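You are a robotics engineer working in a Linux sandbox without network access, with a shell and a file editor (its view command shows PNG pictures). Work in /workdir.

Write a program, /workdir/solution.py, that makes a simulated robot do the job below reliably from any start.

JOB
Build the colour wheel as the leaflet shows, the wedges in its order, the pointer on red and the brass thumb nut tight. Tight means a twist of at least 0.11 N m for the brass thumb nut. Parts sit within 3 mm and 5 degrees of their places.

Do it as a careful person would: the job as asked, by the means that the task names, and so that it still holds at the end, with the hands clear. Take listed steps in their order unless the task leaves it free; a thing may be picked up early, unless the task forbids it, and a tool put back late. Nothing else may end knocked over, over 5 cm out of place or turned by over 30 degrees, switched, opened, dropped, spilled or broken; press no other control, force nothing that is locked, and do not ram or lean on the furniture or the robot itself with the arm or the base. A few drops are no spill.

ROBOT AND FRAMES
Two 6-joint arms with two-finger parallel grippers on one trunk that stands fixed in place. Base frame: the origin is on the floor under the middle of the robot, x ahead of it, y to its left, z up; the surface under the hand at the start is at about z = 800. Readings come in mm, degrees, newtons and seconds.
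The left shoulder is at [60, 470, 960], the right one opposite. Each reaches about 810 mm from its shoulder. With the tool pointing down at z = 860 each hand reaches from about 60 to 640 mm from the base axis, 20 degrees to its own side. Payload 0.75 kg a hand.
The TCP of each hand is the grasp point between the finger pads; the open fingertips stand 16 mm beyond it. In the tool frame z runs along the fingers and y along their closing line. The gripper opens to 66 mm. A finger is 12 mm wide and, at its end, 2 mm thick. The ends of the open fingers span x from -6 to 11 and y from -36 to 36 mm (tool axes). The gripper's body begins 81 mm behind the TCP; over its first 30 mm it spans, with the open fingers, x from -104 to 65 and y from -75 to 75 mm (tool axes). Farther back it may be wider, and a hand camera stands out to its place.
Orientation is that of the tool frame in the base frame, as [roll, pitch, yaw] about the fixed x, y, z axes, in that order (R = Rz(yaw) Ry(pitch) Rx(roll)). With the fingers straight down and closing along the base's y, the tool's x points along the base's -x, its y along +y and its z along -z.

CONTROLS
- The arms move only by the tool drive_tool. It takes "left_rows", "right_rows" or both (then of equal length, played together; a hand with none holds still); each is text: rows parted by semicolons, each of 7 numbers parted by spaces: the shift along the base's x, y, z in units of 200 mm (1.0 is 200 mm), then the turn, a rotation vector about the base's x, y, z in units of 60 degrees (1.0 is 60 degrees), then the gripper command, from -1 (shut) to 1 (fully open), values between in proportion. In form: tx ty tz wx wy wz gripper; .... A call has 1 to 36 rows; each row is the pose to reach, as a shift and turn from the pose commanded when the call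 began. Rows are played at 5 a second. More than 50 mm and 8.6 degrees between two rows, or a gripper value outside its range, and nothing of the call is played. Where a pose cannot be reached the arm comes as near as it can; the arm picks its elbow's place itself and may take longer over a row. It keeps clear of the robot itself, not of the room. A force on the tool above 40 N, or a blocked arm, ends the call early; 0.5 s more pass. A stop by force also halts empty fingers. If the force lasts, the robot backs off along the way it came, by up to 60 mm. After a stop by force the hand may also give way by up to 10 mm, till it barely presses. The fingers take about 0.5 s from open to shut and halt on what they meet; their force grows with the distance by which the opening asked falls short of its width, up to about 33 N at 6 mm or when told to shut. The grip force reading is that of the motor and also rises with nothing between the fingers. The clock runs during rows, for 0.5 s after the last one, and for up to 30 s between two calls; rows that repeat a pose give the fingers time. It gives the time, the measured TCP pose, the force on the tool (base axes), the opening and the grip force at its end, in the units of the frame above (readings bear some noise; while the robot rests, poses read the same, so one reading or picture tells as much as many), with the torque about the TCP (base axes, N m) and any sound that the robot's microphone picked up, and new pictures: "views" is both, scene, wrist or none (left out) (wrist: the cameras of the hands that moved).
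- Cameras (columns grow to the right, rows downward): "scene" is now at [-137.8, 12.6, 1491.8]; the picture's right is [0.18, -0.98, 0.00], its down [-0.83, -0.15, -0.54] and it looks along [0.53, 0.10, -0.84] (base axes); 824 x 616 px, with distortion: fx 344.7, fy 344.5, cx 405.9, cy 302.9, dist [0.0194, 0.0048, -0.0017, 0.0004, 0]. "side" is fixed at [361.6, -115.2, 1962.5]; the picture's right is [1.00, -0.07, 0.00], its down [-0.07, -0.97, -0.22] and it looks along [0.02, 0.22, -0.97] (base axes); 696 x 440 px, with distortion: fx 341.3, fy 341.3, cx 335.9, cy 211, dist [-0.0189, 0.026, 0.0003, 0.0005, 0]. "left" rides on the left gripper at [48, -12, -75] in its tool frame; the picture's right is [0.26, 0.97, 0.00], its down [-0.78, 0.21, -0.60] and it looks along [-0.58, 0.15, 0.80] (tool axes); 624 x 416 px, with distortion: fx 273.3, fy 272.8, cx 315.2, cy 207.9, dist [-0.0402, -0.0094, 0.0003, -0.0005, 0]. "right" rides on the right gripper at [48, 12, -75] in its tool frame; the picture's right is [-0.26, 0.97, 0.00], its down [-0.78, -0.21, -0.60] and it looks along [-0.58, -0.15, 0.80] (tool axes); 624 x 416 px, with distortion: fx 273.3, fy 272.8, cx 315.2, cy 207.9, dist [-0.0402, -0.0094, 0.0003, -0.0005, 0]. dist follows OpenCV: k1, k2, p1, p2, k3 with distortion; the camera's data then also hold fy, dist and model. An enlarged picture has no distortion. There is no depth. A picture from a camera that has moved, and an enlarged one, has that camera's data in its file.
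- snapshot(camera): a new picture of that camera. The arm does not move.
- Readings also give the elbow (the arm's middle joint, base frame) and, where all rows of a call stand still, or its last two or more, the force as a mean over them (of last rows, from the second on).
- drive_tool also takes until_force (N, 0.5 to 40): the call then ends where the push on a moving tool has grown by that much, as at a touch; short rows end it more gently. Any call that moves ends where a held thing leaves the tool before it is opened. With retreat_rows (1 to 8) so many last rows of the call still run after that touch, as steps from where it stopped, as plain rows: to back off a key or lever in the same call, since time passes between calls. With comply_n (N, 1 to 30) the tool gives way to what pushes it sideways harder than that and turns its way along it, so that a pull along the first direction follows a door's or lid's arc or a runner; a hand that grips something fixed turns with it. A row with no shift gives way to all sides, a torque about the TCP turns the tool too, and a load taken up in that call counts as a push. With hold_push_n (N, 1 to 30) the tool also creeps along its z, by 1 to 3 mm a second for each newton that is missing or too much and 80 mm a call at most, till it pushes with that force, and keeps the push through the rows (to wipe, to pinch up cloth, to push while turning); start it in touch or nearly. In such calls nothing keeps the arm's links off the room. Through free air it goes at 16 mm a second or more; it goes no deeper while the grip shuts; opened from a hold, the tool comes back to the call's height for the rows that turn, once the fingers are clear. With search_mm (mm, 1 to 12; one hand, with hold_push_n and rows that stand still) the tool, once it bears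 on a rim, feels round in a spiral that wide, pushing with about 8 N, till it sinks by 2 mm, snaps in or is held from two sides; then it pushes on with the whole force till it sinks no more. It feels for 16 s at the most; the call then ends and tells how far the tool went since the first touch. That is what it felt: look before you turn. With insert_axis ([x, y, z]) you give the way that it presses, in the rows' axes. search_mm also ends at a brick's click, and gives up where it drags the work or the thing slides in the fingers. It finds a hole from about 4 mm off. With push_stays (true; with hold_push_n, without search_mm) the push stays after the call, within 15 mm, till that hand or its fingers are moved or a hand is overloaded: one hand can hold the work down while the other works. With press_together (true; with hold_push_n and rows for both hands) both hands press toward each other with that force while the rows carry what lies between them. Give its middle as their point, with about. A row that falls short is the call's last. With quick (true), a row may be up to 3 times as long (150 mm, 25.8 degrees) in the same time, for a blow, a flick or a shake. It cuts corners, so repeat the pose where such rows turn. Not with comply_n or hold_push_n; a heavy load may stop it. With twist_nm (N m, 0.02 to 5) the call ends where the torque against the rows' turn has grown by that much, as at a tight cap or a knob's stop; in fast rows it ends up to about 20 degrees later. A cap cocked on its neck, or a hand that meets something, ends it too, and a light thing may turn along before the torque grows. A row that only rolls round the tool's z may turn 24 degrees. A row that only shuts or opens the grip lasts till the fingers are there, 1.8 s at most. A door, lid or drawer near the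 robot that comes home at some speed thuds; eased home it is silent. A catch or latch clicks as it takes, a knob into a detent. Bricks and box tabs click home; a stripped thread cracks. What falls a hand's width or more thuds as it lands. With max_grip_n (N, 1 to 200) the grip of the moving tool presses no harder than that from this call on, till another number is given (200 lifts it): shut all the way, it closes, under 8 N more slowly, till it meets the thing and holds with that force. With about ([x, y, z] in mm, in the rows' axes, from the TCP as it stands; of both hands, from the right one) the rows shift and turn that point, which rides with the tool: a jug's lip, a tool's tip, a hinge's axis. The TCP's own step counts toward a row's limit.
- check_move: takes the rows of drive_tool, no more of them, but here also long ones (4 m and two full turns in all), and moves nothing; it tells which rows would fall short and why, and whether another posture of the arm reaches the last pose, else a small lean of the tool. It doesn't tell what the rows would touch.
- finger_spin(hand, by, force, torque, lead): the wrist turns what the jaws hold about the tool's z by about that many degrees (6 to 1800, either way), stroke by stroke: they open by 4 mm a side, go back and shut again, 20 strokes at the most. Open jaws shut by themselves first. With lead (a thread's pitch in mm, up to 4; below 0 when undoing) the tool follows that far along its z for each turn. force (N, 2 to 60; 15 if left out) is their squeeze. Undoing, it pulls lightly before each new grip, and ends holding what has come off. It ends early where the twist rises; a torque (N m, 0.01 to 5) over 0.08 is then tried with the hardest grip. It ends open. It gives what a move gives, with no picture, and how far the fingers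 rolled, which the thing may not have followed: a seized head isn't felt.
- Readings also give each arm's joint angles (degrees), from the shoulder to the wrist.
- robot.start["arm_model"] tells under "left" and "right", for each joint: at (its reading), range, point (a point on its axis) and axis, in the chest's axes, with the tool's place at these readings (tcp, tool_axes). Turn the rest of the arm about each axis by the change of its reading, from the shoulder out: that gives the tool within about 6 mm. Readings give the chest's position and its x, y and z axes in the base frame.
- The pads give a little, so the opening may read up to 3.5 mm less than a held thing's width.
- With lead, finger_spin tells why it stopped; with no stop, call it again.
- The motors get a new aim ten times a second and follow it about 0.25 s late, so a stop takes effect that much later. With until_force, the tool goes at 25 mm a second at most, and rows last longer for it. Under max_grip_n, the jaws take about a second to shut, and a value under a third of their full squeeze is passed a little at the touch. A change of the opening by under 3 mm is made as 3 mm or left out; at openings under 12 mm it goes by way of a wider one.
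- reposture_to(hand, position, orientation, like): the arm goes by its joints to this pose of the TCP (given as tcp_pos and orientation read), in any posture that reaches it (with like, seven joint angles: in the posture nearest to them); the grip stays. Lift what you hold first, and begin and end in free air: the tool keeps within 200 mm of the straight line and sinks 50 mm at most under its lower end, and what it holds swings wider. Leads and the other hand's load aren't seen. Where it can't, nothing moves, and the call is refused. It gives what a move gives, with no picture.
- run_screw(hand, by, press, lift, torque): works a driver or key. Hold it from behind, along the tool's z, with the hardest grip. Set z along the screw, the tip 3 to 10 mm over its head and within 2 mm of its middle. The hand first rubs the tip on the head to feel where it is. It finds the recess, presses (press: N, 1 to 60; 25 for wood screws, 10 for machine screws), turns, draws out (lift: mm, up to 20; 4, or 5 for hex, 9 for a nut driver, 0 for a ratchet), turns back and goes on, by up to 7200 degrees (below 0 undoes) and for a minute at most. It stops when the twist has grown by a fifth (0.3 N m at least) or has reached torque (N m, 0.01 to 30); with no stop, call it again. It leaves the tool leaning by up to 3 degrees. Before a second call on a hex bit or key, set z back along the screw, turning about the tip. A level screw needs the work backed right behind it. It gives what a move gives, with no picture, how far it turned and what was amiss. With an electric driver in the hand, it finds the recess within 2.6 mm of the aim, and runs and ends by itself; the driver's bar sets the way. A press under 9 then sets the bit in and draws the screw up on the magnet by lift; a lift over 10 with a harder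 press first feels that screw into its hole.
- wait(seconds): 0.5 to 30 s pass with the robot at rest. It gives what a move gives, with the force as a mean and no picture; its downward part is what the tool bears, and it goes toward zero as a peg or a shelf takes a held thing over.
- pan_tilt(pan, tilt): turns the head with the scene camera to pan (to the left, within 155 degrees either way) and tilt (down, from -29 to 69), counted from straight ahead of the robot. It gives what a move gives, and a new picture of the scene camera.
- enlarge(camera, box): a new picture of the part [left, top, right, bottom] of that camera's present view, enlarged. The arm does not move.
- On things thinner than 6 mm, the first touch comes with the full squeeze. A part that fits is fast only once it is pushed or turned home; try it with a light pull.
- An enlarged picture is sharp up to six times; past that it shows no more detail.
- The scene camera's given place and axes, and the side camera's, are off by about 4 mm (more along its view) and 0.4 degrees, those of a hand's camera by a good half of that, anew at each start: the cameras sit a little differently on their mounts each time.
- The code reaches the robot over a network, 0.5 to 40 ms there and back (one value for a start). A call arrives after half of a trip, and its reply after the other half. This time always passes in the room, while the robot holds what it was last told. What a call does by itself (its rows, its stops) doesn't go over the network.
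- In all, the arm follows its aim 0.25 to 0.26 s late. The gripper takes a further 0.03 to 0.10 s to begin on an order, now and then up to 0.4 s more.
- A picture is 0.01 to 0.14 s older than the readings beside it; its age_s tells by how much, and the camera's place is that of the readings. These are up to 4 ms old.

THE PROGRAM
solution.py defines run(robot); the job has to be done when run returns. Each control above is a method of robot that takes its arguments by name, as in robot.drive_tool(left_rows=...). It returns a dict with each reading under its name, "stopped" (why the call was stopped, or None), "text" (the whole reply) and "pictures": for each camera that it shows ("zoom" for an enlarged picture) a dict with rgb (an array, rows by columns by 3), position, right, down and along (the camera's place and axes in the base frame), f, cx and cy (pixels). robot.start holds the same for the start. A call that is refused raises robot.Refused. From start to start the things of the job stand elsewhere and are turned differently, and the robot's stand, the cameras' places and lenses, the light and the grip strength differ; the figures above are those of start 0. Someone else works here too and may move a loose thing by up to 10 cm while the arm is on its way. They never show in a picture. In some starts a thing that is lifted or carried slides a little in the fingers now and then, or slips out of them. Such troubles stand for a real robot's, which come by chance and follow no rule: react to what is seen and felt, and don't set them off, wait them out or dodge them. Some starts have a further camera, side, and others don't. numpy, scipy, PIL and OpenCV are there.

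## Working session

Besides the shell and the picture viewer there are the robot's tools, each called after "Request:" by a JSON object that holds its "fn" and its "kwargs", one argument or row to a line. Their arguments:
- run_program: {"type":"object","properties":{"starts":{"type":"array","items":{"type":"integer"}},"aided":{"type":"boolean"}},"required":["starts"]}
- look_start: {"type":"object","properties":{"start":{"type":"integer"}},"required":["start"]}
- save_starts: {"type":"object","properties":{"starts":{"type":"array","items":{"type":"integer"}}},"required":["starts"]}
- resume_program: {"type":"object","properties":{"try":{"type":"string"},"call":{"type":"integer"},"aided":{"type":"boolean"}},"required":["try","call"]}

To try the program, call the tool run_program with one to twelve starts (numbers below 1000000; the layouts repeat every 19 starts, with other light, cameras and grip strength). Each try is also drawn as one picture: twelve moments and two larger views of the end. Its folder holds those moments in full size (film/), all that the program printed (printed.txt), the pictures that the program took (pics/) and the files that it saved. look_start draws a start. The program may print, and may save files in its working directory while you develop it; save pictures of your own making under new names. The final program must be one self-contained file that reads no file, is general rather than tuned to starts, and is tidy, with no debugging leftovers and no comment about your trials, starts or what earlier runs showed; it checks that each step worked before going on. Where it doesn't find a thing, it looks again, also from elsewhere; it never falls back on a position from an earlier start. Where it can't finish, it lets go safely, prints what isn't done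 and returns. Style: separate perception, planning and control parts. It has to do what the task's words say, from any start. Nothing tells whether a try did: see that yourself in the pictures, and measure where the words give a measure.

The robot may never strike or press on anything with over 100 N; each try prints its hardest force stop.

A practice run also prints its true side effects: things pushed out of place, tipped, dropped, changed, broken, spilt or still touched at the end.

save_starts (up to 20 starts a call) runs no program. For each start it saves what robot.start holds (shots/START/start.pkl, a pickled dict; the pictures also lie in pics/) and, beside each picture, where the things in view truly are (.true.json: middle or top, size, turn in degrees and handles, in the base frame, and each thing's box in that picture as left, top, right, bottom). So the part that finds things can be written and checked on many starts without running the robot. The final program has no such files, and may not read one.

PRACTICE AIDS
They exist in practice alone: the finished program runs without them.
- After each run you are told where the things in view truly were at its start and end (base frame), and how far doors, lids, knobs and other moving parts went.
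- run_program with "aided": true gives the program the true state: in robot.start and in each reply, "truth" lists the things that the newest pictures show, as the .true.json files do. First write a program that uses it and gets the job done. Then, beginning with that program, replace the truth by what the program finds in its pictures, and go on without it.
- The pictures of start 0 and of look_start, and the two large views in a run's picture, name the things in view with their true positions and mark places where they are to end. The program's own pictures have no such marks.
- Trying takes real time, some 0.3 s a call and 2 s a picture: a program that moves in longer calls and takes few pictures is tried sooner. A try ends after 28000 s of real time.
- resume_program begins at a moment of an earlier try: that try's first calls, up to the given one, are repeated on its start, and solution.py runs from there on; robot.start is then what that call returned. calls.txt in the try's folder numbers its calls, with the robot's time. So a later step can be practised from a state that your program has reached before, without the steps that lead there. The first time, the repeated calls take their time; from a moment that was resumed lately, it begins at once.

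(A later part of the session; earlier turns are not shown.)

```bash
cd /workdir/dev; cat c_track.py d_find.py
```

```text
# =============================================================================
# Perception: pictures, colours, and fitting solids to them
# =============================================================================

HUES = {"red": (-8, 10), "orange": (16, 33), "yellow": (44, 64), "green": (85, 125),
        "teal": (155, 190), "blue": (212, 232), "purple": (255, 305), "pink": (-40, -13),
        "nut": (34, 50)}


def ramp(value, zero, one):
    return np.clip((value - zero) / (one - zero), 0.0, 1.0)


def likeness(image, name):
    """From 0 to 1, how well each pixel's colour suits the named part."""
    hue, saturation, value = cv2.split(cv2.cvtColor(image / 255.0, cv2.COLOR_RGB2HSV))
    if name == "hub":
        return ramp(saturation, 0.38, 0.22) * ramp(value, 0.10, 0.25)
    if name == "pointer":
        return ramp(saturation, 0.40, 0.22) * ramp(value, 0.15, 0.60)
    low, high = HUES[name]
    off = np.abs(wrap(hue - (low + high) / 2)) - (high - low) / 2
    suits = ramp(off, 7.0, 0.0) * ramp(value, 0.04, 0.10)
    if name == "orange":
        excess = image[..., 0] - image[..., 1]
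        return suits * np.maximum(ramp(excess, 42, 66), ramp(excess / (image[..., 0] + 8), .33, .45))
    if name == "nut":
        glare = ramp(value, 0.74, 0.86) * np.maximum(ramp(off, 22.0, 15.0), ramp(saturation, 0.15, 0.08))
        return np.maximum(suits * ramp(saturation, 0.50, 0.72), 0.6 * glare)
    pale, full = {"yellow": (0.28, 0.50), "purple": (0.09, 0.20)}.get(name, (0.12, 0.26))
    return suits * ramp(saturation, pale, full)


class View:
    """A picture with its camera."""

    def __init__(self, picture):
        self.image = cv2.GaussianBlur(picture["rgb"].astype(np.float32), (0, 0), 0.7)
        self.height, self.width = self.image.shape[:2]
        red, green, blue = cv2.split(np.log(self.image + 25.0))
        self.tones = cv2.merge([(red + green + blue) / 3, 1.8 * (red - green), 1.3 * (blue - green)])
        axes = np.column_stack([picture["right"], picture["down"], picture["along"]])
        self.pose = make_pose(Rotation.from_matrix(axes).as_matrix(), picture["position"])
        self.focal = np.array([picture["f"], picture.get("fy", picture["f"])], float)
        self.centre = np.array([picture["cx"], picture["cy"]], float)
        self.dist = np.array(picture.get("dist", np.zeros(5)), float)
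        self.covers = []
        self._likeness, self._steps = {}, {}

    @property
    def eye(self):
        return self.pose[:3, 3]

    def seen_from(self, frame):
        """The same picture, with all places counted in another frame."""
        view, back = copy.copy(self), inverse(frame)
        view.pose = back @ self.pose
        view.covers = [(solid, back @ pose) for solid, pose in self.covers]
        return view

    def box(self, points):
        """A box in the picture, of the picture's own shape, that holds these points."""
        size = np.array([self.width, self.height])
        pixels = np.clip(self.project(points), 0, size)
        half = size * np.clip((np.ptp(pixels, axis=0) / size).max(), 1 / 6, 1.0) / 2
        middle = np.clip((pixels.min(axis=0) + pixels.max(axis=0)) / 2, half, size - half)
        return [int(round(v)) for v in (*(middle - half), *(middle + half))]

    def project(self, points):
        points = (np.atleast_2d(points) - self.eye) @ self.pose[:3, :3]
        xy = points[:, :2] / np.maximum(points[:, 2:], 1.0)
        if self.dist.any():
            k1, k2, p1, p2, k3 = self.dist
            x, y = xy.T
            r2 = np.minimum(x * x + y * y, 2.8)
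            xy = (xy * (1 + r2 * (k1 + r2 * (k2 + r2 * k3)))[:, None]
                  + np.column_stack([2 * p1 * x * y + p2 * (r2 + 2 * x * x),
                                     2 * p2 * x * y + p1 * (r2 + 2 * y * y)]))
        return xy * self.focal + self.centre

    def rays(self, pixels):
        matrix = np.diag([*self.focal, 1.0])
        matrix[:2, 2] = self.centre
        xy = cv2.undistortPoints(np.array(pixels, float).reshape(-1, 1, 2), matrix, self.dist)[:, 0]
        return unit(raised(xy, 1.0) @ self.pose[:3, :3].T)

    def on_level(self, pixels, z):
        """The points at height z that these pixels show."""
        rays = self.rays(pixels)
        return self.eye + rays * ((z - self.eye[2]) / np.minimum(rays[:, 2], -1e-3))[:, None]

    def scale(self, point):
        """Pixels to the millimetre at a point."""
        return self.focal[0] / max((point - self.eye) @ self.pose[:3, 2], 20.0)

    def inside(self, pixels, margin=3):
        return np.all((pixels >= margin) & (pixels < [self.width - margin, self.height - margin]),
                      axis=-1)

    def hidden(self, points, covers):
        hidden = np.zeros(len(points), bool)
        for solid, pose in self.covers + list(covers):
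            local = inverse(pose)
            hidden |= solid.hides(apply(local, self.eye), apply(local, points),
                                  1.3 if solid is WEDGE else 0.9)
        return hidden

    def likeness(self, name):
        if name not in self._likeness:
            self._likeness[name] = likeness(self.image, name).astype(np.float32)
        return self._likeness[name]

    def steps(self, slack):
        """For each of eight directions, how clearly an edge runs across it near each pixel."""
        if slack not in self._steps:
            tones = cv2.GaussianBlur(self.tones, (0, 0), 0.8)
            dx, dy = (cv2.Sobel(tones, cv2.CV_32F, *order) / 8 for order in ((1, 0), (0, 1)))
            xx, xy, yy = ((a * b).sum(axis=2) for a, b in ((dx, dx), (dx, dy), (dy, dy)))
            kernel = cv2.getStructuringElement(cv2.MORPH_ELLIPSE, (2 * slack + 1,) * 2)
            self._steps[slack] = []
            for c, s in circle(1.0, 16)[:8]:
                along = np.maximum(c * c * xx + 2 * c * s * xy + s * s * yy, 0)
                step = np.sqrt(along) - 1.5 * np.sqrt(np.maximum(xx + yy - along, 0))
                step = np.maximum(step, 0).astype(np.float32)
                step = cv2.dilate(step / (step + 0.04), kernel)
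                self._steps[slack].append(cv2.GaussianBlur(step, (0, 0), 0.5 * slack + 0.3))
        return self._steps[slack]


def sample(image, pixels):
    pixels = pixels.astype(np.float32)
    return cv2.remap(image, pixels[..., 0], pixels[..., 1], cv2.INTER_LINEAR,
                     borderMode=cv2.BORDER_REPLICATE)


class Model:
    """Solids that are fixed to each other, each with its colour's name and its pose."""

    def __init__(self, members, covers=()):
        self.members, self.covers = members, list(covers)

    def visible(self, view, pose):
        """For each member: its name, its visible edges, their pixels and outward normals."""
        placed = [(solid, pose @ local) for _, solid, local in self.members]
        for i, (name, solid, _) in enumerate(self.members):
            edges = solid.edges(apply(inverse(placed[i][1]), view.eye)).moved(placed[i][1])
            others = [other for j, other in enumerate(placed) if j != i]
            edges = edges.only(view.inside(view.project(edges.points))
                               & ~view.hidden(edges.points, self.covers + others))
            if len(edges.points):
                pixels = view.project(edges.points)
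                run = unit(view.project(edges.points + 0.1 * edges.tangents) - pixels)
                normals = np.column_stack([run[:, 1], -run[:, 0]])
                out = view.project(edges.points + 0.1 * edges.outward) - pixels
                normals *= np.where(np.sum(out * normals, axis=1) < 0, -1, 1)[:, None]
                yield name, edges, pixels, normals


def model_of(part, covers=()):
    return Model([(part.name, part.solid, np.eye(4))], covers)


def slide_search(view, model, poses, window, slack):
    """Shift each pose in the picture to where edges and colour agree; best first."""
    steps, results = view.steps(slack), []
    size = 2 * window + 1
    for pose in poses:
        total, count = np.zeros((size, size), np.float32), 0
        for name, edges, pixels, normals in model.visible(view, pose):
            bins = np.round(np.arctan2(normals[:, 1], normals[:, 0]) / (np.pi / 8)).astype(int) % 8
            stride = max(1, len(pixels) // 80)
            for i in range(0, len(pixels), stride):
                patch = window_of(steps[bins[i]], pixels[i], size)
                if name and edges.kinds[i] == OUTLINE:
                    colour, depth = view.likeness(name), (slack + 2.5) * normals[i]
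                    inner = window_of(colour, pixels[i] - depth, size)
                    outer = window_of(colour, pixels[i] + depth, size)
                    patch = 0.6 * patch + 0.5 * inner - 0.3 * outer
                total += stride * patch
                count += stride
        if count >= 12:
            row, column = np.unravel_index(total.argmax(), total.shape)
            middle = np.clip(view.project(pose[:3, 3])[0], 0, [view.width, view.height])
            before, after = view.rays([middle, middle + [column - window, row - window]])
            moved = pose.copy()
            moved[:3, 3] += (after - before) * np.linalg.norm(pose[:3, 3] - view.eye)
            results.append((total.max() / (count + 10), moved))
    return sorted(results, key=lambda result: -result[0])


def window_of(image, pixel, size):
    return cv2.getRectSubPix(image, (size, size), (round(pixel[0]), round(pixel[1])))


def nearest_edges(view, name, kinds, pixels, normals, reach):
    """Along each normal, the offset of the most likely edge, and its strength."""
    offsets = np.arange(-np.ceil(reach) - 2.5, np.ceil(reach) + 2.6, 0.5)
    line = pixels[:, None] + offsets[None, :, None] * normals[:, None]
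    tones = sample(view.tones, line)
    change = tones[:, 7:-3] - tones[:, 3:-7]
    change[..., 0] *= np.where(kinds == OUTLINE, 0.7, 1.5)[:, None]
    strength = np.linalg.norm(change, axis=2)
    darkening = (kinds == RIM) | ((kinds == HOLE) & (name != "nut"))
    if darkening.any():
        bright = sample(view.image, line).sum(axis=2)
        drop = (bright[:, 3:-7] - bright[:, 7:-3]) / (bright.max(axis=1, keepdims=True) + 60)
        strength[darkening] = 1.5 * np.maximum(drop[darkening], 0)
    merit = strength / (strength + 0.25)
    if name:
        colour = sample(view.likeness(name), line)
        inner, outer = colour[:, :-10], colour[:, 10:]
        merit *= np.where((kinds == OUTLINE)[:, None], (0.35 + 0.65 * inner) * (1 - 0.6 * outer),
                          np.where((kinds == CREASE)[:, None],
                                   0.35 + 0.65 * np.minimum(inner, outer), 1.0))
    offsets = offsets[5:-5]
    peak = np.zeros(strength.shape, bool)
    peak[:, 1:-1] = (strength[:, 1:-1] >= strength[:, :-2]) & (strength[:, 1:-1] > strength[:, 2:])
    merit *= peak * np.exp(-0.5 * (offsets / reach) ** 2)
    best, rows = np.clip(merit.argmax(axis=1), 1, len(offsets) - 2), np.arange(len(pixels))
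    before, at, after = (strength[rows, best + step] for step in (-1, 0, 1))
    fine = 0.25 * (before - after) / np.minimum(before - 2 * at + after, -1e-6)
    return offsets[best] + np.clip(fine, -0.3, 0.3), at * peak[rows, best]


class Fit:
    """A fitted pose, with the share of its edges, and of its bore's, that the picture bears out."""

    def __init__(self, pose, support=0.0, count=0, bore=0.0):
        self.pose, self.support, self.count, self.bore = pose, support, count, bore


def refine(view, model, pose, reach, prior, sigma):
    """Pull the model's edges onto the picture's, held by a prior pose of that spread."""
    fit = Fit(pose)
    for reach in [max(reach * share, 2.0) for share in (1, 0.8, 0.6, 0.45, 0.3, 0.2)] + [2.0]:
        found = [(edges.points, edges.kinds == HOLE, pixels, normals,
                  *nearest_edges(view, name, edges.kinds, pixels, normals, reach))
                 for name, edges, pixels, normals in model.visible(view, pose)]
        if not found:
            return Fit(pose)
        points, bore, pixels, normals, offsets, strength = map(np.concatenate, zip(*found))
        slope = np.column_stack([np.sum((view.project(points + 0.1 * axis) - pixels) * normals, 1)
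                                 for axis in np.eye(3)]) / 0.1
        jacobian = np.hstack([slope, np.radians(np.cross(points - pose[:3, 3], slope))])
        trust = ramp(strength, 0.04, 0.16)
        pull, firmness = np.concatenate(difference(prior, pose)), 1.0 / np.square(sigma)
        step, tolerance = np.zeros(6), max(0.6, reach / 4)
        for _ in range(5):
            misfit = (offsets - jacobian @ step) / tolerance
            weights = trust / (1 + misfit ** 2) ** 2 / (2 * tolerance) ** 2
            normal = jacobian.T @ (weights[:, None] * jacobian) + np.diag(firmness)
            step = np.linalg.solve(normal, jacobian.T @ (weights * offsets) + firmness * pull)
        pose = shift(step[:3]) @ turn_about(pose[:3, 3], step[3:]) @ pose
        agree = trust * ramp(np.abs(offsets - jacobian @ step), 1.6, 0.6)
        fit = Fit(pose, agree.mean(), int(agree.sum()), agree[bore].sum() / (bore.sum() + 2))
    return fit


def colour_share(view, part, pose):
    """How much of the part's outline has the part's colour just inside it, and not outside."""
    for name, edges, pixels, normals in model_of(part).visible(view, pose):
        outline = edges.kinds == OUTLINE
        if outline.any():
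            depths = np.array([-2.0, -1.0, 1.5]) * max(view.scale(pose[:3, 3]), 2.0)
            line = pixels[outline, None] + depths[None, :, None] * normals[outline, None]
            deep, shallow, outer = sample(view.likeness(name), line).T
            return float(np.mean(np.maximum(deep, shallow) - 0.5 * outer))
    return 0.0


# =============================================================================
# Perception: finding the tray and the parts
# =============================================================================

def attitudes(part, thorough):
    """Orientations in which a loose part may be lying."""
    if part.solid is NUT:
        rings = ((0, 1), (25, 6), (50, 10), (75, 14), (100, 14), (135, 8), (180, 1))
        return [turn(tilt * heading(a)) for tilt, count in rings
                for a in np.arange(count) * 360.0 / count]
    if part.solid is HUB:
        rings = ((0, 1), (20, 6), (45, 8), (90, 12)) if thorough else ((0, 1), (18, 6))
        return [turn(tilt * heading(a)) for tilt, count in rings
                for a in np.arange(count) * 360.0 / count]
    if part.solid is POINTER:
        tips = [turn([roll, 0, 0]) for roll in ((0, 28, -28, 90) if thorough else (0, 28, -28))]
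        return [turn_z(yaw) @ tip for yaw in range(0, 360, 6) for tip in tips]
    tips = [np.eye(4)]
    if thorough:
        tips += [turn(25 * heading(a)) for a in range(0, 360, 90)]
        tips += [turn([0, 90, 0]), turn([0, -90, 0]), turn([90, 0, 0]) @ turn_z(-22.5)]
    return [turn_z(yaw) @ tip for yaw in range(0, 360, 10) for tip in tips]


def blobs(view, part, count):
    """Pixels around which there is a patch of the part's colour, of about its size."""
    size = {NUT: 9.0, POINTER: 9.0, HUB: 15.0, WEDGE: 16.0}[part.solid]
    middle = view.on_level([view.width / 2, view.height / 2], BOARD_Z)[0]
    size = min(size * view.scale(middle), 40.0)
    colour = cv2.resize(view.likeness(part.name), None, fx=0.25, fy=0.25,
                        interpolation=cv2.INTER_AREA)
    score = (cv2.GaussianBlur(colour, (0, 0), size / 4)
             - 1.2 * cv2.GaussianBlur(colour, (0, 0), 2.5 * size / 4))
    peaks = (score == cv2.dilate(score, np.ones((2 * int(size / 4) + 3,) * 2))) & (score > 0.04)
    pixels = np.argwhere(peaks)[np.argsort(-score[peaks]), ::-1] * 4 + 1.5
    if not len(pixels):
        return []
    places = view.on_level(pixels, BOARD_Z + 10)
    within = (np.all((places[:, :2] > WORK_AREA[0]) & (places[:, :2] < WORK_AREA[1]), axis=1)
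              & ~view.hidden(places, []))
    return list(pixels[within][:count])


def merit_of(view, part, fit):
    """One figure, from 0 to 1, for how surely the fit shows the part."""
    share = ramp(colour_share(view, part, fit.pose) + 0.3 * fit.bore, 0.0, 0.55)
    return max(fit.support, (fit.support + fit.bore) / 2) * share * ramp(fit.count, 8, 30)


def upright(part, pose):
    """The same solid, with its z turned up where its symmetry allows."""
    if part.solid is not NUT and pose[2, 2] < 0:
        pose = pose @ turn([180, 0, 0])
    return shift(pose[:3, 3]) @ turn(swing(UP, pose[:3, 2])) if part.round else pose


def right_way_up(view, part, fit, sigma, covers=()):
    """The nut's head looks alike from both ends; its bore and its collar tell which is which."""
    if part.solid is not NUT or fit.support < 0.3 or fit.support + fit.bore > 1.4:
        return fit
    model, fits = model_of(part, covers), [fit]
    flipped = fit.pose @ turn([180, 0, 0])
    guesses = [turn_about(flipped[:3, 3], lean * view.pose[:3, axis]) @ flipped
               for axis, lean in ((0, 0), (0, 9), (0, -9), (1, 9), (1, -9))]
    for _, pose in slide_search(view, model, guesses, int(3 * view.scale(flipped[:3, 3])) + 1, 4)[:2]:
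        fits.append(refine(view, model, pose, 16, pose, sigma))
    return max(fits, key=lambda fit: fit.support + 0.6 * fit.bore)


def best_fit(view, part, guesses, window, sigma, covers=(), keep=4):
    """Search around the guesses and refine the most promising; gives the merit and the fit."""
    model, best = model_of(part, covers), (0.0, Fit(guesses[0]))
    scale = view.scale(guesses[0][:3, 3])
    slack = int(np.clip(round(1.2 * scale), 1, 4))
    for _, pose in slide_search(view, model, guesses, int(window * scale) + 1, slack)[:keep]:
        fit = refine(view, model, pose, 3.0 * slack + 1, pose, sigma)
        merit = merit_of(view, part, fit)
        if merit > best[0]:
            best = merit, fit
    fit = right_way_up(view, part, best[1], sigma, covers)
    fit.pose = upright(part, fit.pose)
    return merit_of(view, part, fit), fit


def lying(view, part, pixel, attitude, level):
    """The pose in that attitude which rests on the level and shows at the pixel."""
    return shift(view.on_level(pixel, level - part.solid.lowest(attitude))[0]) @ attitude


def detect(view, part, scene, thorough=False):
    """Look for a part anywhere in the picture; gives the merit and the fit."""
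    best = (0.0, None)
    for pixel in blobs(view, part, 6 if thorough else 4):
        level = BOARD_Z
        for _ in range(2):
            level = scene.level_at(view.on_level(pixel, level + 10)[0])
        guesses = [lying(view, part, pixel, attitude, level) for attitude in attitudes(part, thorough)]
        found = best_fit(view, part, guesses, 28 if part.solid is POINTER else 16,
                         [30, 30, 5, 12, 12, 12], keep=8 if thorough else 4)
        best = max(best, found, key=lambda result: result[0])
        if best[0] > 0.72:
            break
    return best


def detect_tray(view):
    """Find the tray by the pattern of its pale walls, as seen from straight above."""
    step, z = 2.0, BOARD_Z + PLATE + WALL
    xs, ys = (np.arange(low - 100, high + 100, step) for low, high in WORK_AREA.T)
    grid = np.stack(np.meshgrid(xs, ys, [z], indexing="ij"), axis=-1).reshape(-1, 3)
    pixels = view.project(grid).reshape(len(xs), len(ys), 2)
    above = sample(view.tones[..., 0], pixels)
    above = (above - cv2.GaussianBlur(above, (0, 0), 4)).clip(-0.3, 0.3) * view.inside(pixels)
    best = (-np.inf, None)
    for yaw in range(-21, 22, 3):
        pattern = np.zeros((105, 105), np.float32)
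        for point in apply(turn_z(yaw), TRAY.points - 1.5 * TRAY.second) / step + 52:
            pattern[int(round(point[0])), int(round(point[1]))] = 1
        pattern = cv2.GaussianBlur(pattern, (0, 0), 0.8) - cv2.GaussianBlur(pattern, (0, 0), 4)
        score = cv2.matchTemplate(above.astype(np.float32), pattern, cv2.TM_CCORR)
        i, j = np.unravel_index(score.argmax(), score.shape)
        if score.max() > best[0]:
            best = score.max(), shift(xs[i + 52], ys[j + 52], z - WALL) @ turn_z(yaw)
    return best[1]


def turned_by_colours(view, scene, tray):
    """Of the tray's eight like turns, the one that its wedges bear out, else the one it had."""
    before = 0.0 if scene.tray is None else yaw_of(scene.tray)
    wedges = [part for part in scene.parts if part.solid is WEDGE and part.on_tray is not None]
    return max((tray @ turn_z(45 * i) for i in range(8)),
               key=lambda pose: sum(colour_share(view, part, pose @ part.on_tray) for part in wedges)
               - abs(wrap(yaw_of(pose) - before)) / 300)


def flattened(pose, z):
    return shift(*pose[:2, 3], z) @ turn_z(yaw_of(levelled(pose)))


def fit_flat(view, model, pose, window, turns):
    """Fit something that lies flat at a known height, anywhere in a window around a pose."""
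    scale, z = view.scale(pose[:3, 3]), pose[2, 3]
    found = slide_search(view, model, [pose @ turn_z(yaw) for yaw in turns], int(window * scale) + 1, 2)
    guesses = [shift(view.on_level(view.project(guess[:3, 3]), z)[0] - guess[:3, 3]) @ guess
               for _, guess in found[:3]]
    fits = [refine(view, model, guess, 9, guess, [9, 9, 4, 1, 1, 5]) for guess in guesses + [pose]]
    return max(fits, key=lambda fit: fit.support)
```

```bash
cd /workdir/dev; cat e_hand.py e_hand2.py k_kin.py q_arm.py
```

```text
def finger_edges(gap):
    """Points, tangents and outward directions of the finger edges that a hand camera sees."""
    outward = np.where(np.abs(FINGER.tangents[:, :1]) > 0.9, UP,
                       np.where(FINGER.points[:, :1] < 0, [-1.0, 0, 0], [1.0, 1.0, 0]))
    edges = Edges(FINGER.points, FINGER.tangents, outward, FINGER.kinds)
    both = [edges.moved(pose) for pose in finger_poses(np.eye(4), gap)]
    return [np.vstack([getattr(side, field) for side in both])
            for field in ("points", "tangents", "outward")]


def find_mount(views, mount, gap):
    """Correct the camera's place on the gripper by where the fingers show in its pictures."""
    view = views[0]
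    bright = np.mean([np.log(v.image.max(axis=2) + 25.0) for v in views], axis=0)
    points, tangents, outward = finger_edges(gap)

    def pixels_at(offset, nudge=0.0):
        return view.project(apply(view.pose @ inverse(mount), points - offset + nudge))

    run = unit(pixels_at(0.0, 0.1 * tangents) - pixels_at(0.0))
    normals = np.column_stack([run[:, 1], -run[:, 0]])
    normals *= np.sign(np.sum((pixels_at(0.0, 0.1 * outward) - pixels_at(0.0)) * normals, 1))[:, None]
    best = np.zeros(3)
    for step, count, width in ((1.0, 8, 2.5), (0.4, 3, 1.2), (0.15, 3, 1.0)):
        blurred = cv2.GaussianBlur(bright, (0, 0), width / 2)
        grid = best + step * np.array(list(itertools.product(range(-count, count + 1), repeat=3)))
        pixels = np.array([pixels_at(offset) for offset in grid])
        rise = sample(blurred, pixels + width * normals) - sample(blurred, pixels - width * normals)
        score = (rise / (np.abs(rise) + 0.4)).mean(axis=1)
        best = grid[score.argmax()]
    return shift(best) @ mount, score.max()


def track_tray(view, scene, covers=(), window=8.0):
    """Fit the tray, with what is on it, near where it is believed to be."""
    model, sigma = scene.wheel(covers), [30, 30, 30, 8, 8, 8]
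    fits = [refine(view, model, scene.tray, 7, scene.tray, [3, 3, 2, 0.8, 0.8, 1.0])]
    if fits[0].support < 0.78 or window > 10:
        guesses = [shift(0, 0, z) @ turn_about(view.eye, yaw * UP) @ scene.tray
                   for yaw in ((0, -3, 3, -6, 6) if window > 10 else (0,)) for z in (0, -6, 6)]
        found = slide_search(view, model, guesses, int(2 * window * view.scale(scene.tray[:3, 3])), 4)
        fits += [refine(view, model, refine(view, model, pose, 14, pose, sigma).pose, 4, pose, sigma)
                 for _, pose in found[:3]]
    return max(fits, key=lambda fit: fit.support)


def follow_tray(view, scene):
    """Fit the tray after it may have been dragged a little on the board."""
    model, sigma = scene.wheel(), [20, 20, 1.0, 0.5, 0.5, 6]
    guesses = [scene.tray @ turn_z(yaw) for yaw in range(-9, 5, 2)]
    found = slide_search(view, model, guesses, int(14 * view.scale(scene.tray[:3, 3])), 3)
    return max((refine(view, model, pose, 10, scene.tray, sigma)
                for pose in [scene.tray] + [pose for _, pose in found[:3]]), key=lambda fit: fit.support)


def track_part(view, part, pose, window, covers=()):
    """Fit a part near where it is believed to be; gives the merit and the fit."""
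    middle = pose[:3, 3]
    if part.solid is NUT:
        guesses = [pose] + [shift(middle) @ attitude for attitude in attitudes(part, False)]
    elif window < 8:
        guesses = [pose]
    else:
        guesses = [shift(depth * unit(middle - view.eye)) @ turn_about(middle, yaw * UP) @ pose
                   for depth in (0, -9, 9) for yaw in ((0,) if part.round else (0, -7, 7))]
    return best_fit(view, part, guesses, window, [20, 20, 10, 8, 8, 8], covers,
                    keep=8 if part.solid is NUT else 3)


def track_held(view, part, tool, held, search):
    """Fit a part in the fingers; its pose is counted in the tool's frame."""
    view, sigma = view.seen_from(tool), [6, 1, 6, 3, 8, 4]

    def fitted(pose, reach):
        fit = refine(view, model_of(part), pose, reach, shift(0, -pose[1, 3], 0) @ pose, sigma)
        fit = right_way_up(view, part, fit, sigma)
        fit.pose = same_way_round(part, fit.pose, held)
        return merit_of(view, part, fit) * ramp(abs(fit.pose[1, 3]), 6, 2), fit

    results = [fitted(held, 8)]
    if search or results[0][1].support < 0.7:
        guesses = [shift(0, 0, depth) @ turn_about([PAD_X, 0, 10], [0, lean, 0]) @ held
                   for depth in (-4, 0, 4, 9, 14) for lean in (0, -8, 8, -18, 18)]
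        found = slide_search(view, model_of(part), guesses, int(9 * view.scale(held[:3, 3])), 3)
        results += [fitted(pose, 10) for _, pose in found[:5]]
    return max(results, key=lambda result: result[0] + 0.04 * (result is results[0]))


def same_way_round(part, pose, like):
    """For a round part, the pose spun about its axis to be most like another."""
    if not part.round:
        return pose
    return make_pose(turn(swing(like[:3, 2], pose[:3, 2]))[:3, :3] @ like[:3, :3], pose[:3, 3])


def misfit(view, part, pose, like):
    """By how many mm, across the line of sight, two poses of a part differ at the most."""
    points = np.zeros((1, 3)) if part.round else part.solid.corners
    gaps = view.project(apply(pose, points)) - view.project(apply(like, points))
    return np.linalg.norm(gaps, axis=1).max() / view.scale(like[:3, 3])


def seen_on_tray(view, scene, part, tray, tolerance=2.8):
    """A part's pose on the tray if it is in its place, else None.

    The pointer may be turned in its place, and the nut may stand higher on the thread.
    """
    covers = [(TRAY, tray)] + [(other.solid, tray @ other.on_tray) for other in scene.parts
                               if other is not part and other.on_tray is not None]
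    places, window, sigma = [part.seat], 5.0, [4, 4, 3, 4, 4, 4]
    if part.solid is POINTER:
        places = [turn_z(yaw) @ part.seat for yaw in range(0, 360, 4)]
        window, sigma = 2.5, [2, 2, 2, 2, 2, 6]
    elif part.solid is NUT:
        places = [shift(0, 0, z) @ part.seat for z in np.arange(0, THREAD_LENGTH + 2, 1.5)]
        window, sigma = 4.0, [2, 2, 4, 1, 1, 1]
    merit, fit = best_fit(view, part, [tray @ place for place in places], window, sigma, covers)
    found = inverse(tray) @ fit.pose
    if part.solid is POINTER:
        places = [turn_z(yaw_of(found)) @ part.seat]
    off, rise = min((misfit(view, part, fit.pose, tray @ place), abs((found - place)[2, 3]))
                    for place in places)
    LOG("seat", view, scene, part, tray, covers, merit, fit, off)
    shows = merit > 0.4 or (fit.support > 0.7 and fit.count >= 15)
    if not shows or off > tolerance + 0.7 * (part.solid is not WEDGE) or rise > 6.0 or found[2, 2] < 0:
        return None
    return shift(found[:3, 3]) if part.solid is NUT else places[0]


# =============================================================================
# Planning: what an arm can reach
# =============================================================================

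DOWN = make_pose(np.diag([-1.0, 1.0, -1.0]))


def lean_of(tools):
    """How far the fingers are from pointing straight down."""
    return np.degrees(np.arccos(np.clip(-tools[..., 2, 2], -1.0, 1.0)))


class Kinematics:
    """One arm: waist, shoulder, elbow, forearm roll, wrist pitch and wrist roll.

    Angles are counted so that zero is the arm stretched straight up. The motors' readings
    miss the tool's true pose by an error that turns with the waist.
    """

    def __init__(self, model, chest):
        real = [i for i, axis in enumerate(model["axis"]) if np.any(axis)]
        points = np.array(model["point"], float)[real] + chest
        upper = points[2] - points[1]
        self.shoulder = points[1]
        self.upper = np.linalg.norm(upper)
        self.fore = np.linalg.norm(points[4] - points[2])
        self.hand = np.linalg.norm(np.add(model["tcp"], chest) - points[4])
        mirror = np.sign(model["axis"][0][2])
        ahead = heading(mirror * model["at"][0])
        crank = np.degrees(np.arctan2(upper @ ahead, upper[2])) - model["at"][1]
        limits = (np.array(model["range"], float)[real].T * [mirror, 1, 1, mirror, 1, mirror]
                  + [0, crank, -crank, 0, 0, 0])
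        self.low, self.high = limits.min(axis=0), limits.max(axis=0)
        self.low[4] = 12.0
        self.turn_error, self.shift_error = self.confirmed = np.eye(3), np.zeros(3)

    def forward(self, angles):
        pose = shift(self.shoulder)
        lengths = (0, self.upper, self.fore, 0, self.hand, 0)
        for angle, axis, length in zip(angles, (2, 1, 1, 2, 1, 2), lengths):
            pose = pose @ turn(np.eye(3)[axis] * angle) @ shift(0, 0, length)
        return pose

    def wrist(self, poses):
        return poses[..., :3, 3] - self.hand * poses[..., :3, 2] - self.shoulder

    def solve(self, poses):
        """Joint angles for poses as the motors read them, elbow up."""
        x, y, z = np.moveaxis(self.wrist(poses), -1, 0)
        cosine = np.clip((x * x + y * y + z * z - self.upper ** 2 - self.fore ** 2)
                         / (2 * self.upper * self.fore), -1, 1)
        waist, elbow = np.arctan2(y, x), np.arccos(cosine)
        shoulder = (np.arctan2(np.hypot(x, y), z)
                    - np.arctan2(self.fore * np.sin(elbow), self.upper + self.fore * cosine))
        pitch = shoulder + elbow
        side = np.stack([-np.sin(waist), np.cos(waist), 0 * waist], axis=-1)
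        along = np.stack([np.cos(waist) * np.sin(pitch), np.sin(waist) * np.sin(pitch),
                          np.cos(pitch)], axis=-1)
        r = np.stack([np.cross(side, along), side, along], axis=-2) @ poses[..., :3, :3]
        return np.degrees(np.stack(
            [waist, shoulder, elbow, np.arctan2(r[..., 1, 2], r[..., 0, 2]),
             np.arccos(np.clip(r[..., 2, 2], -1, 1)), np.arctan2(r[..., 2, 1], -r[..., 2, 0])], -1))

    def waist_axes(self, poses):
        ahead = unit((poses[..., :3, 3] - self.shoulder) * [1, 1, 0])
        return np.stack([ahead, np.cross(UP, ahead), UP + 0 * ahead], axis=-1)

    def offset(self, poses, axes, turn_error, shift_error):
        moved = np.array(poses)
        moved[..., :3, :3] = axes @ turn_error @ np.swapaxes(axes, -1, -2) @ poses[..., :3, :3]
        moved[..., :3, 3] += axes @ shift_error
        return moved

    def as_read(self, poses):
        return self.offset(poses, self.waist_axes(poses), self.turn_error.T, -self.shift_error)

    def truly(self, read):
        pose = read
        for _ in range(3):
            pose = self.offset(read, self.waist_axes(pose), self.turn_error, self.shift_error)
        return pose

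    def calibrate(self, read, pose):
        """Take it that the tool is at this pose when the motors read so."""
        axes = self.waist_axes(pose)
        self.turn_error = axes.T @ pose[:3, :3] @ read[:3, :3].T @ axes
        self.shift_error = axes.T @ (pose[:3, 3] - read[:3, 3])

    def is_plausible(self):
        """Whether the error is still of the size that the arm itself can have."""
        turn_error, shift_error = self.confirmed
        return (np.linalg.norm(self.shift_error - shift_error) < 24
                and np.linalg.norm(rotvec_of(self.turn_error @ turn_error.T)) < 10)

    def confirm(self):
        self.confirmed = self.turn_error, self.shift_error

    def revert(self):
        self.turn_error, self.shift_error = self.confirmed

    def spare_reach(self, poses):
        return self.upper + self.fore - np.linalg.norm(self.wrist(self.as_read(poses)), axis=-1)

    def strain(self, poses):
        """A cost for working at these poses: infinite where the arm cannot."""
        spare, lean = self.spare_reach(poses), lean_of(poses)
        angles = self.solve(self.as_read(poses))
        room = np.minimum(angles - self.low, self.high - angles).min(axis=-1)
        cost = (lean / 30) ** 2 + 1.5 * ramp(spare, 35, 10) ** 2 + ramp(room, 25, 6) ** 2
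        return np.where((spare > 10) & (room > 6) & (lean < 52), cost, np.inf)

    def within_reach(self, pose, spare=12.0):
        """The pose, leant back toward the shoulder as far as the arm needs."""
        axis = self.waist_axes(pose)[:, 1]
        for lean in np.arange(0.0, 60.0, 0.5):
            leant = turn_about(pose[:3, 3], -lean * axis) @ pose
            if self.spare_reach(leant) >= spare:
                break
        return leant
# =============================================================================
# Control: one arm
# =============================================================================

class Trouble(Exception):
    """A step did not go as planned."""


class Arm:
    """Moves one soft arm accurately, and looks through its camera."""

    LEAST_STEP = np.array([0.03, 0.03, 0.06, 0.10, 0.10, 0.15])
    SCATTER = np.array([0.07, 0.10, 0.15, 0.12, 0.12, 0.12])

    def __init__(self, robot, name):
        self.robot, self.name = robot, name
        self.kin = Kinematics(robot.start["arm_model"][name],
                              np.array(robot.start["chest position"]))
        self.side = np.sign(self.kin.shoulder[1])
        self.note(robot.start)
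        self.lens = View(robot.start["pictures"][name])
        self.mount = self.given_mount = inverse(self.read) @ self.lens.pose
        self.grip = 1.0
        self.lag_trim = np.zeros((2, 6))
        self.lose_aim()

    def note(self, reply):
        turned = Rotation.from_euler("xyz", reply[self.name + "_orientation"], degrees=True)
        self.read = make_pose(turned.as_matrix(), reply[self.name + "_tcp_pos"])
        self.gap = reply[self.name + "_finger_gap"]
        self.reply = reply

    @property
    def tool(self):
        return self.kin.truly(self.read)

    def look(self, around=None, radius=0.0):
        """A picture of the hand's camera; enlarged around a point, if one is given."""
        if around is None:
            picture = self.robot.snapshot(camera=self.name)["pictures"][self.name]
        else:
            points = around + radius * np.vstack([np.eye(3), -np.eye(3)])
            box = self.lens.box(apply(self.lens.pose @ inverse(self.tool @ self.mount), points))
            picture = self.robot.enlarge(camera=self.name, box=box)["pictures"]["zoom"]
        view = View(picture)
        self.read = view.pose @ inverse(self.given_mount)
        self.place(view)
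        return view

    def place(self, view):
        """Put a picture just taken where the camera is believed to be."""
        view.pose = self.tool @ self.mount
        view.covers = [(FINGER, pose) for pose in finger_poses(self.tool, self.gap)]

    def lag(self, angles):
        """How far each joint's aim has to be ahead of it, going backward and going forward."""
        _, shoulder, elbow = np.radians(angles[:3])
        reach = self.kin.upper * np.sin(shoulder) + self.kin.fore * np.sin(shoulder + elbow)
        return self.lag_trim + [[-0.13, -0.15 - 0.005 * reach, -0.8, -0.18, -0.22, -0.17],
                                [0.13, 0.4 - 0.0014 * reach, 0.1, 0.18, 0.18, 0.17]]

    def lose_aim(self):
        angles = self.kin.solve(self.read)
        self.aim, self.aim_known = self.kin.forward(angles + self.lag(angles).mean(axis=0)), False

    def regain_aim(self):
        """Give the motors an absolute aim, since rows only ever count from the last one."""
        self.lose_aim()
        euler = Rotation.from_matrix(self.aim[:3, :3]).as_euler("xyz", degrees=True)
        self.note(self.robot.reposture_to(hand=self.name, position=self.aim[:3, 3].tolist(),
                                          orientation=euler.tolist()))
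        self.aim_known = True

    def play(self, aims, turn_limit=8.4, **options):
        """Send aims as rows, in as many calls as they need."""
        rows, last = [], self.aim
        for aim in aims:
            move, rotvec = difference(aim, last)
            count = int(max(np.linalg.norm(move) / 48, np.linalg.norm(rotvec) / turn_limit)) + 1
            rows += [blend(last, aim, (i + 1) / count) for i in range(count)]
            last = aim
        for first in range(0, len(rows), 36):
            batch = rows[first:first + 36]
            text = ";".join(" ".join(f"{v:.6f}" for v in (*move / 200, *rotvec / 60, self.grip))
                            for move, rotvec in (difference(row, self.aim) for row in batch))
            self.note(self.robot.drive_tool(**{self.name + "_rows": text}, **options))
            self.aim = batch[-1]
            short = [key for key in self.reply if "out of reach" in key]
            if self.reply["stopped"] or short:
                self.aim, self.aim_known = self.read, False
                raise Trouble(f"the {self.name} arm stopped early: {self.reply['stopped'] or short[0]}")

    def steer(self, targets, free=True):
        """Take the joints through these angles, each aimed ahead by its friction and its load."""
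        start, aim = self.kin.solve(self.read), self.kin.solve(self.aim)
        at, way, aims, joints = start, np.full(6, -1), [], np.arange(6)
        for angles in targets:
            moves = np.abs(angles - at) > self.LEAST_STEP
            way = np.where(moves, angles > at, way)
            lag = self.lag(angles)[way, joints]
            if not aims:
                aims.append(np.where(moves, aim + 0.85 * (at + lag - aim), aim))
            at, aim = np.where(moves, angles, at), np.where(moves, angles + lag, aim)
            aims.append(aim)
        self.play([self.kin.forward(angles) for angles in aims + [aim]])
        if free and self.aim_known:
            miss = np.clip(at - self.kin.solve(self.read), -0.5, 0.5)
            self.lag_trim[way, joints] += 0.4 * miss * (way >= 0)
            self.lag_trim = np.clip(self.lag_trim, -6 * self.SCATTER, 6 * self.SCATTER)

    def follow(self, path, speed, free=True):
        """Go along a path of poses at up to so many millimetres a row, easing in and out."""
        path = [self.tool, *path]
        spans = [max(np.linalg.norm(move), 4.5 * np.linalg.norm(rotvec), 1e-6)
                 for move, rotvec in map(difference, path[1:], path)]
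        marks, done, poses = np.r_[0, np.cumsum(spans)], 0.0, []
        while done < marks[-1]:
            left = marks[-1] - done
            done = min(done + min(speed, 3.0 + done, 1.2 + 0.55 * left), marks[-1])
            i = min(np.searchsorted(marks, done, side="right"), len(spans)) - 1
            poses.append(blend(path[i], path[i + 1], (done - marks[i]) / spans[i]))
        self.steer(self.kin.solve(self.kin.as_read(np.array(poses))), free)

    def line(self, goal, speed=8.0, free=True):
        self.follow([goal], speed, free)

    def settle(self, goal, tolerance=0.7, tries=5, weights=(1.0, 1.0, 0.45, 0.7, 0.7, 1.1)):
        """Work the tool onto the goal with the fewest joints, since each moves only in jerks."""
        weights = np.array(weights)
        for _ in range(tries):
            error = weights * np.concatenate(difference(goal, self.tool))
            if np.linalg.norm(error) < 1.3 * tolerance and np.linalg.norm(error[:2]) < tolerance:
                return
            angles = self.kin.solve(self.read)
            slopes = weights[:, None] * np.column_stack([np.concatenate(difference(
                self.kin.truly(self.kin.forward(angles + 0.1 * unit_step)), self.tool)) / 0.1
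                for unit_step in np.eye(6)])
            noise = np.square(slopes * self.SCATTER).sum(axis=0)
            choices = []
            for used in np.array(list(itertools.product((0, 1), repeat=6))[1:]):
                step = np.linalg.solve((slopes * used).T @ (slopes * used) + 0.02 * np.eye(6),
                                       (slopes * used).T @ error)
                step *= np.abs(step) > self.LEAST_STEP
                if step.any():
                    choices.append((np.sum((error - slopes @ step) ** 2) + noise @ (step != 0), step))
            if not choices:
                return
            self.steer([angles + min(choices, key=lambda choice: choice[0])[1]])

    def bear(self, push):
        """Without moving, aim the shoulder so many mm beyond where the tool would start to sink."""
        angles = self.kin.solve(self.read)
        lag = self.lag(angles)
        aim = angles + lag.mean(axis=0)
        reach = np.linalg.norm((self.read[:3, 3] - self.kin.shoulder)[:2])
        aim[1] = angles[1] + lag[1, 1] + np.degrees(push / reach)
        self.play([self.kin.forward(aim)])

    def set_gap(self, gap):
        self.grip = float(np.clip(2 * gap / FULL_GAP - 1, -1, 1))
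        self.play([self.aim] * 2)

    def shut(self, force=200):
        self.grip = -1.0
        self.play([self.aim] * 2, max_grip_n=force)

    def rise(self, height):
        self.line(self.kin.within_reach(shift(height * UP) @ self.tool, 9.0))

    def roll(self, angle, step, **options):
        """Turn the wrist alone, so many degrees a row."""
        count = int(abs(angle) / step) + 1
        self.play([self.aim @ turn_z(angle * (i + 1) / count) for i in range(count)], 23.5, **options)

    def roll_to(self, wrist):
        self.roll(wrist - self.kin.solve(self.aim)[5], 23)

    def wind(self, angle, twist):
        """Roll until the twist has grown by so much; tells whether it has."""
        try:
            self.roll(angle, 20, twist_nm=twist)
        except Trouble:
            if "torque" not in str(self.reply["stopped"]):
                raise
            return True
        return False

    def twist(self):
        """The torque with which the wrist, at rest, presses clockwise."""
        readings = []
        for _ in range(2):
            self.play([self.aim] * 2)
            readings.append(-self.read[:3, 2] @ self.reply[self.name + "_torque"])
        LOG("twist", self, readings)
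        return np.mean(readings)
```

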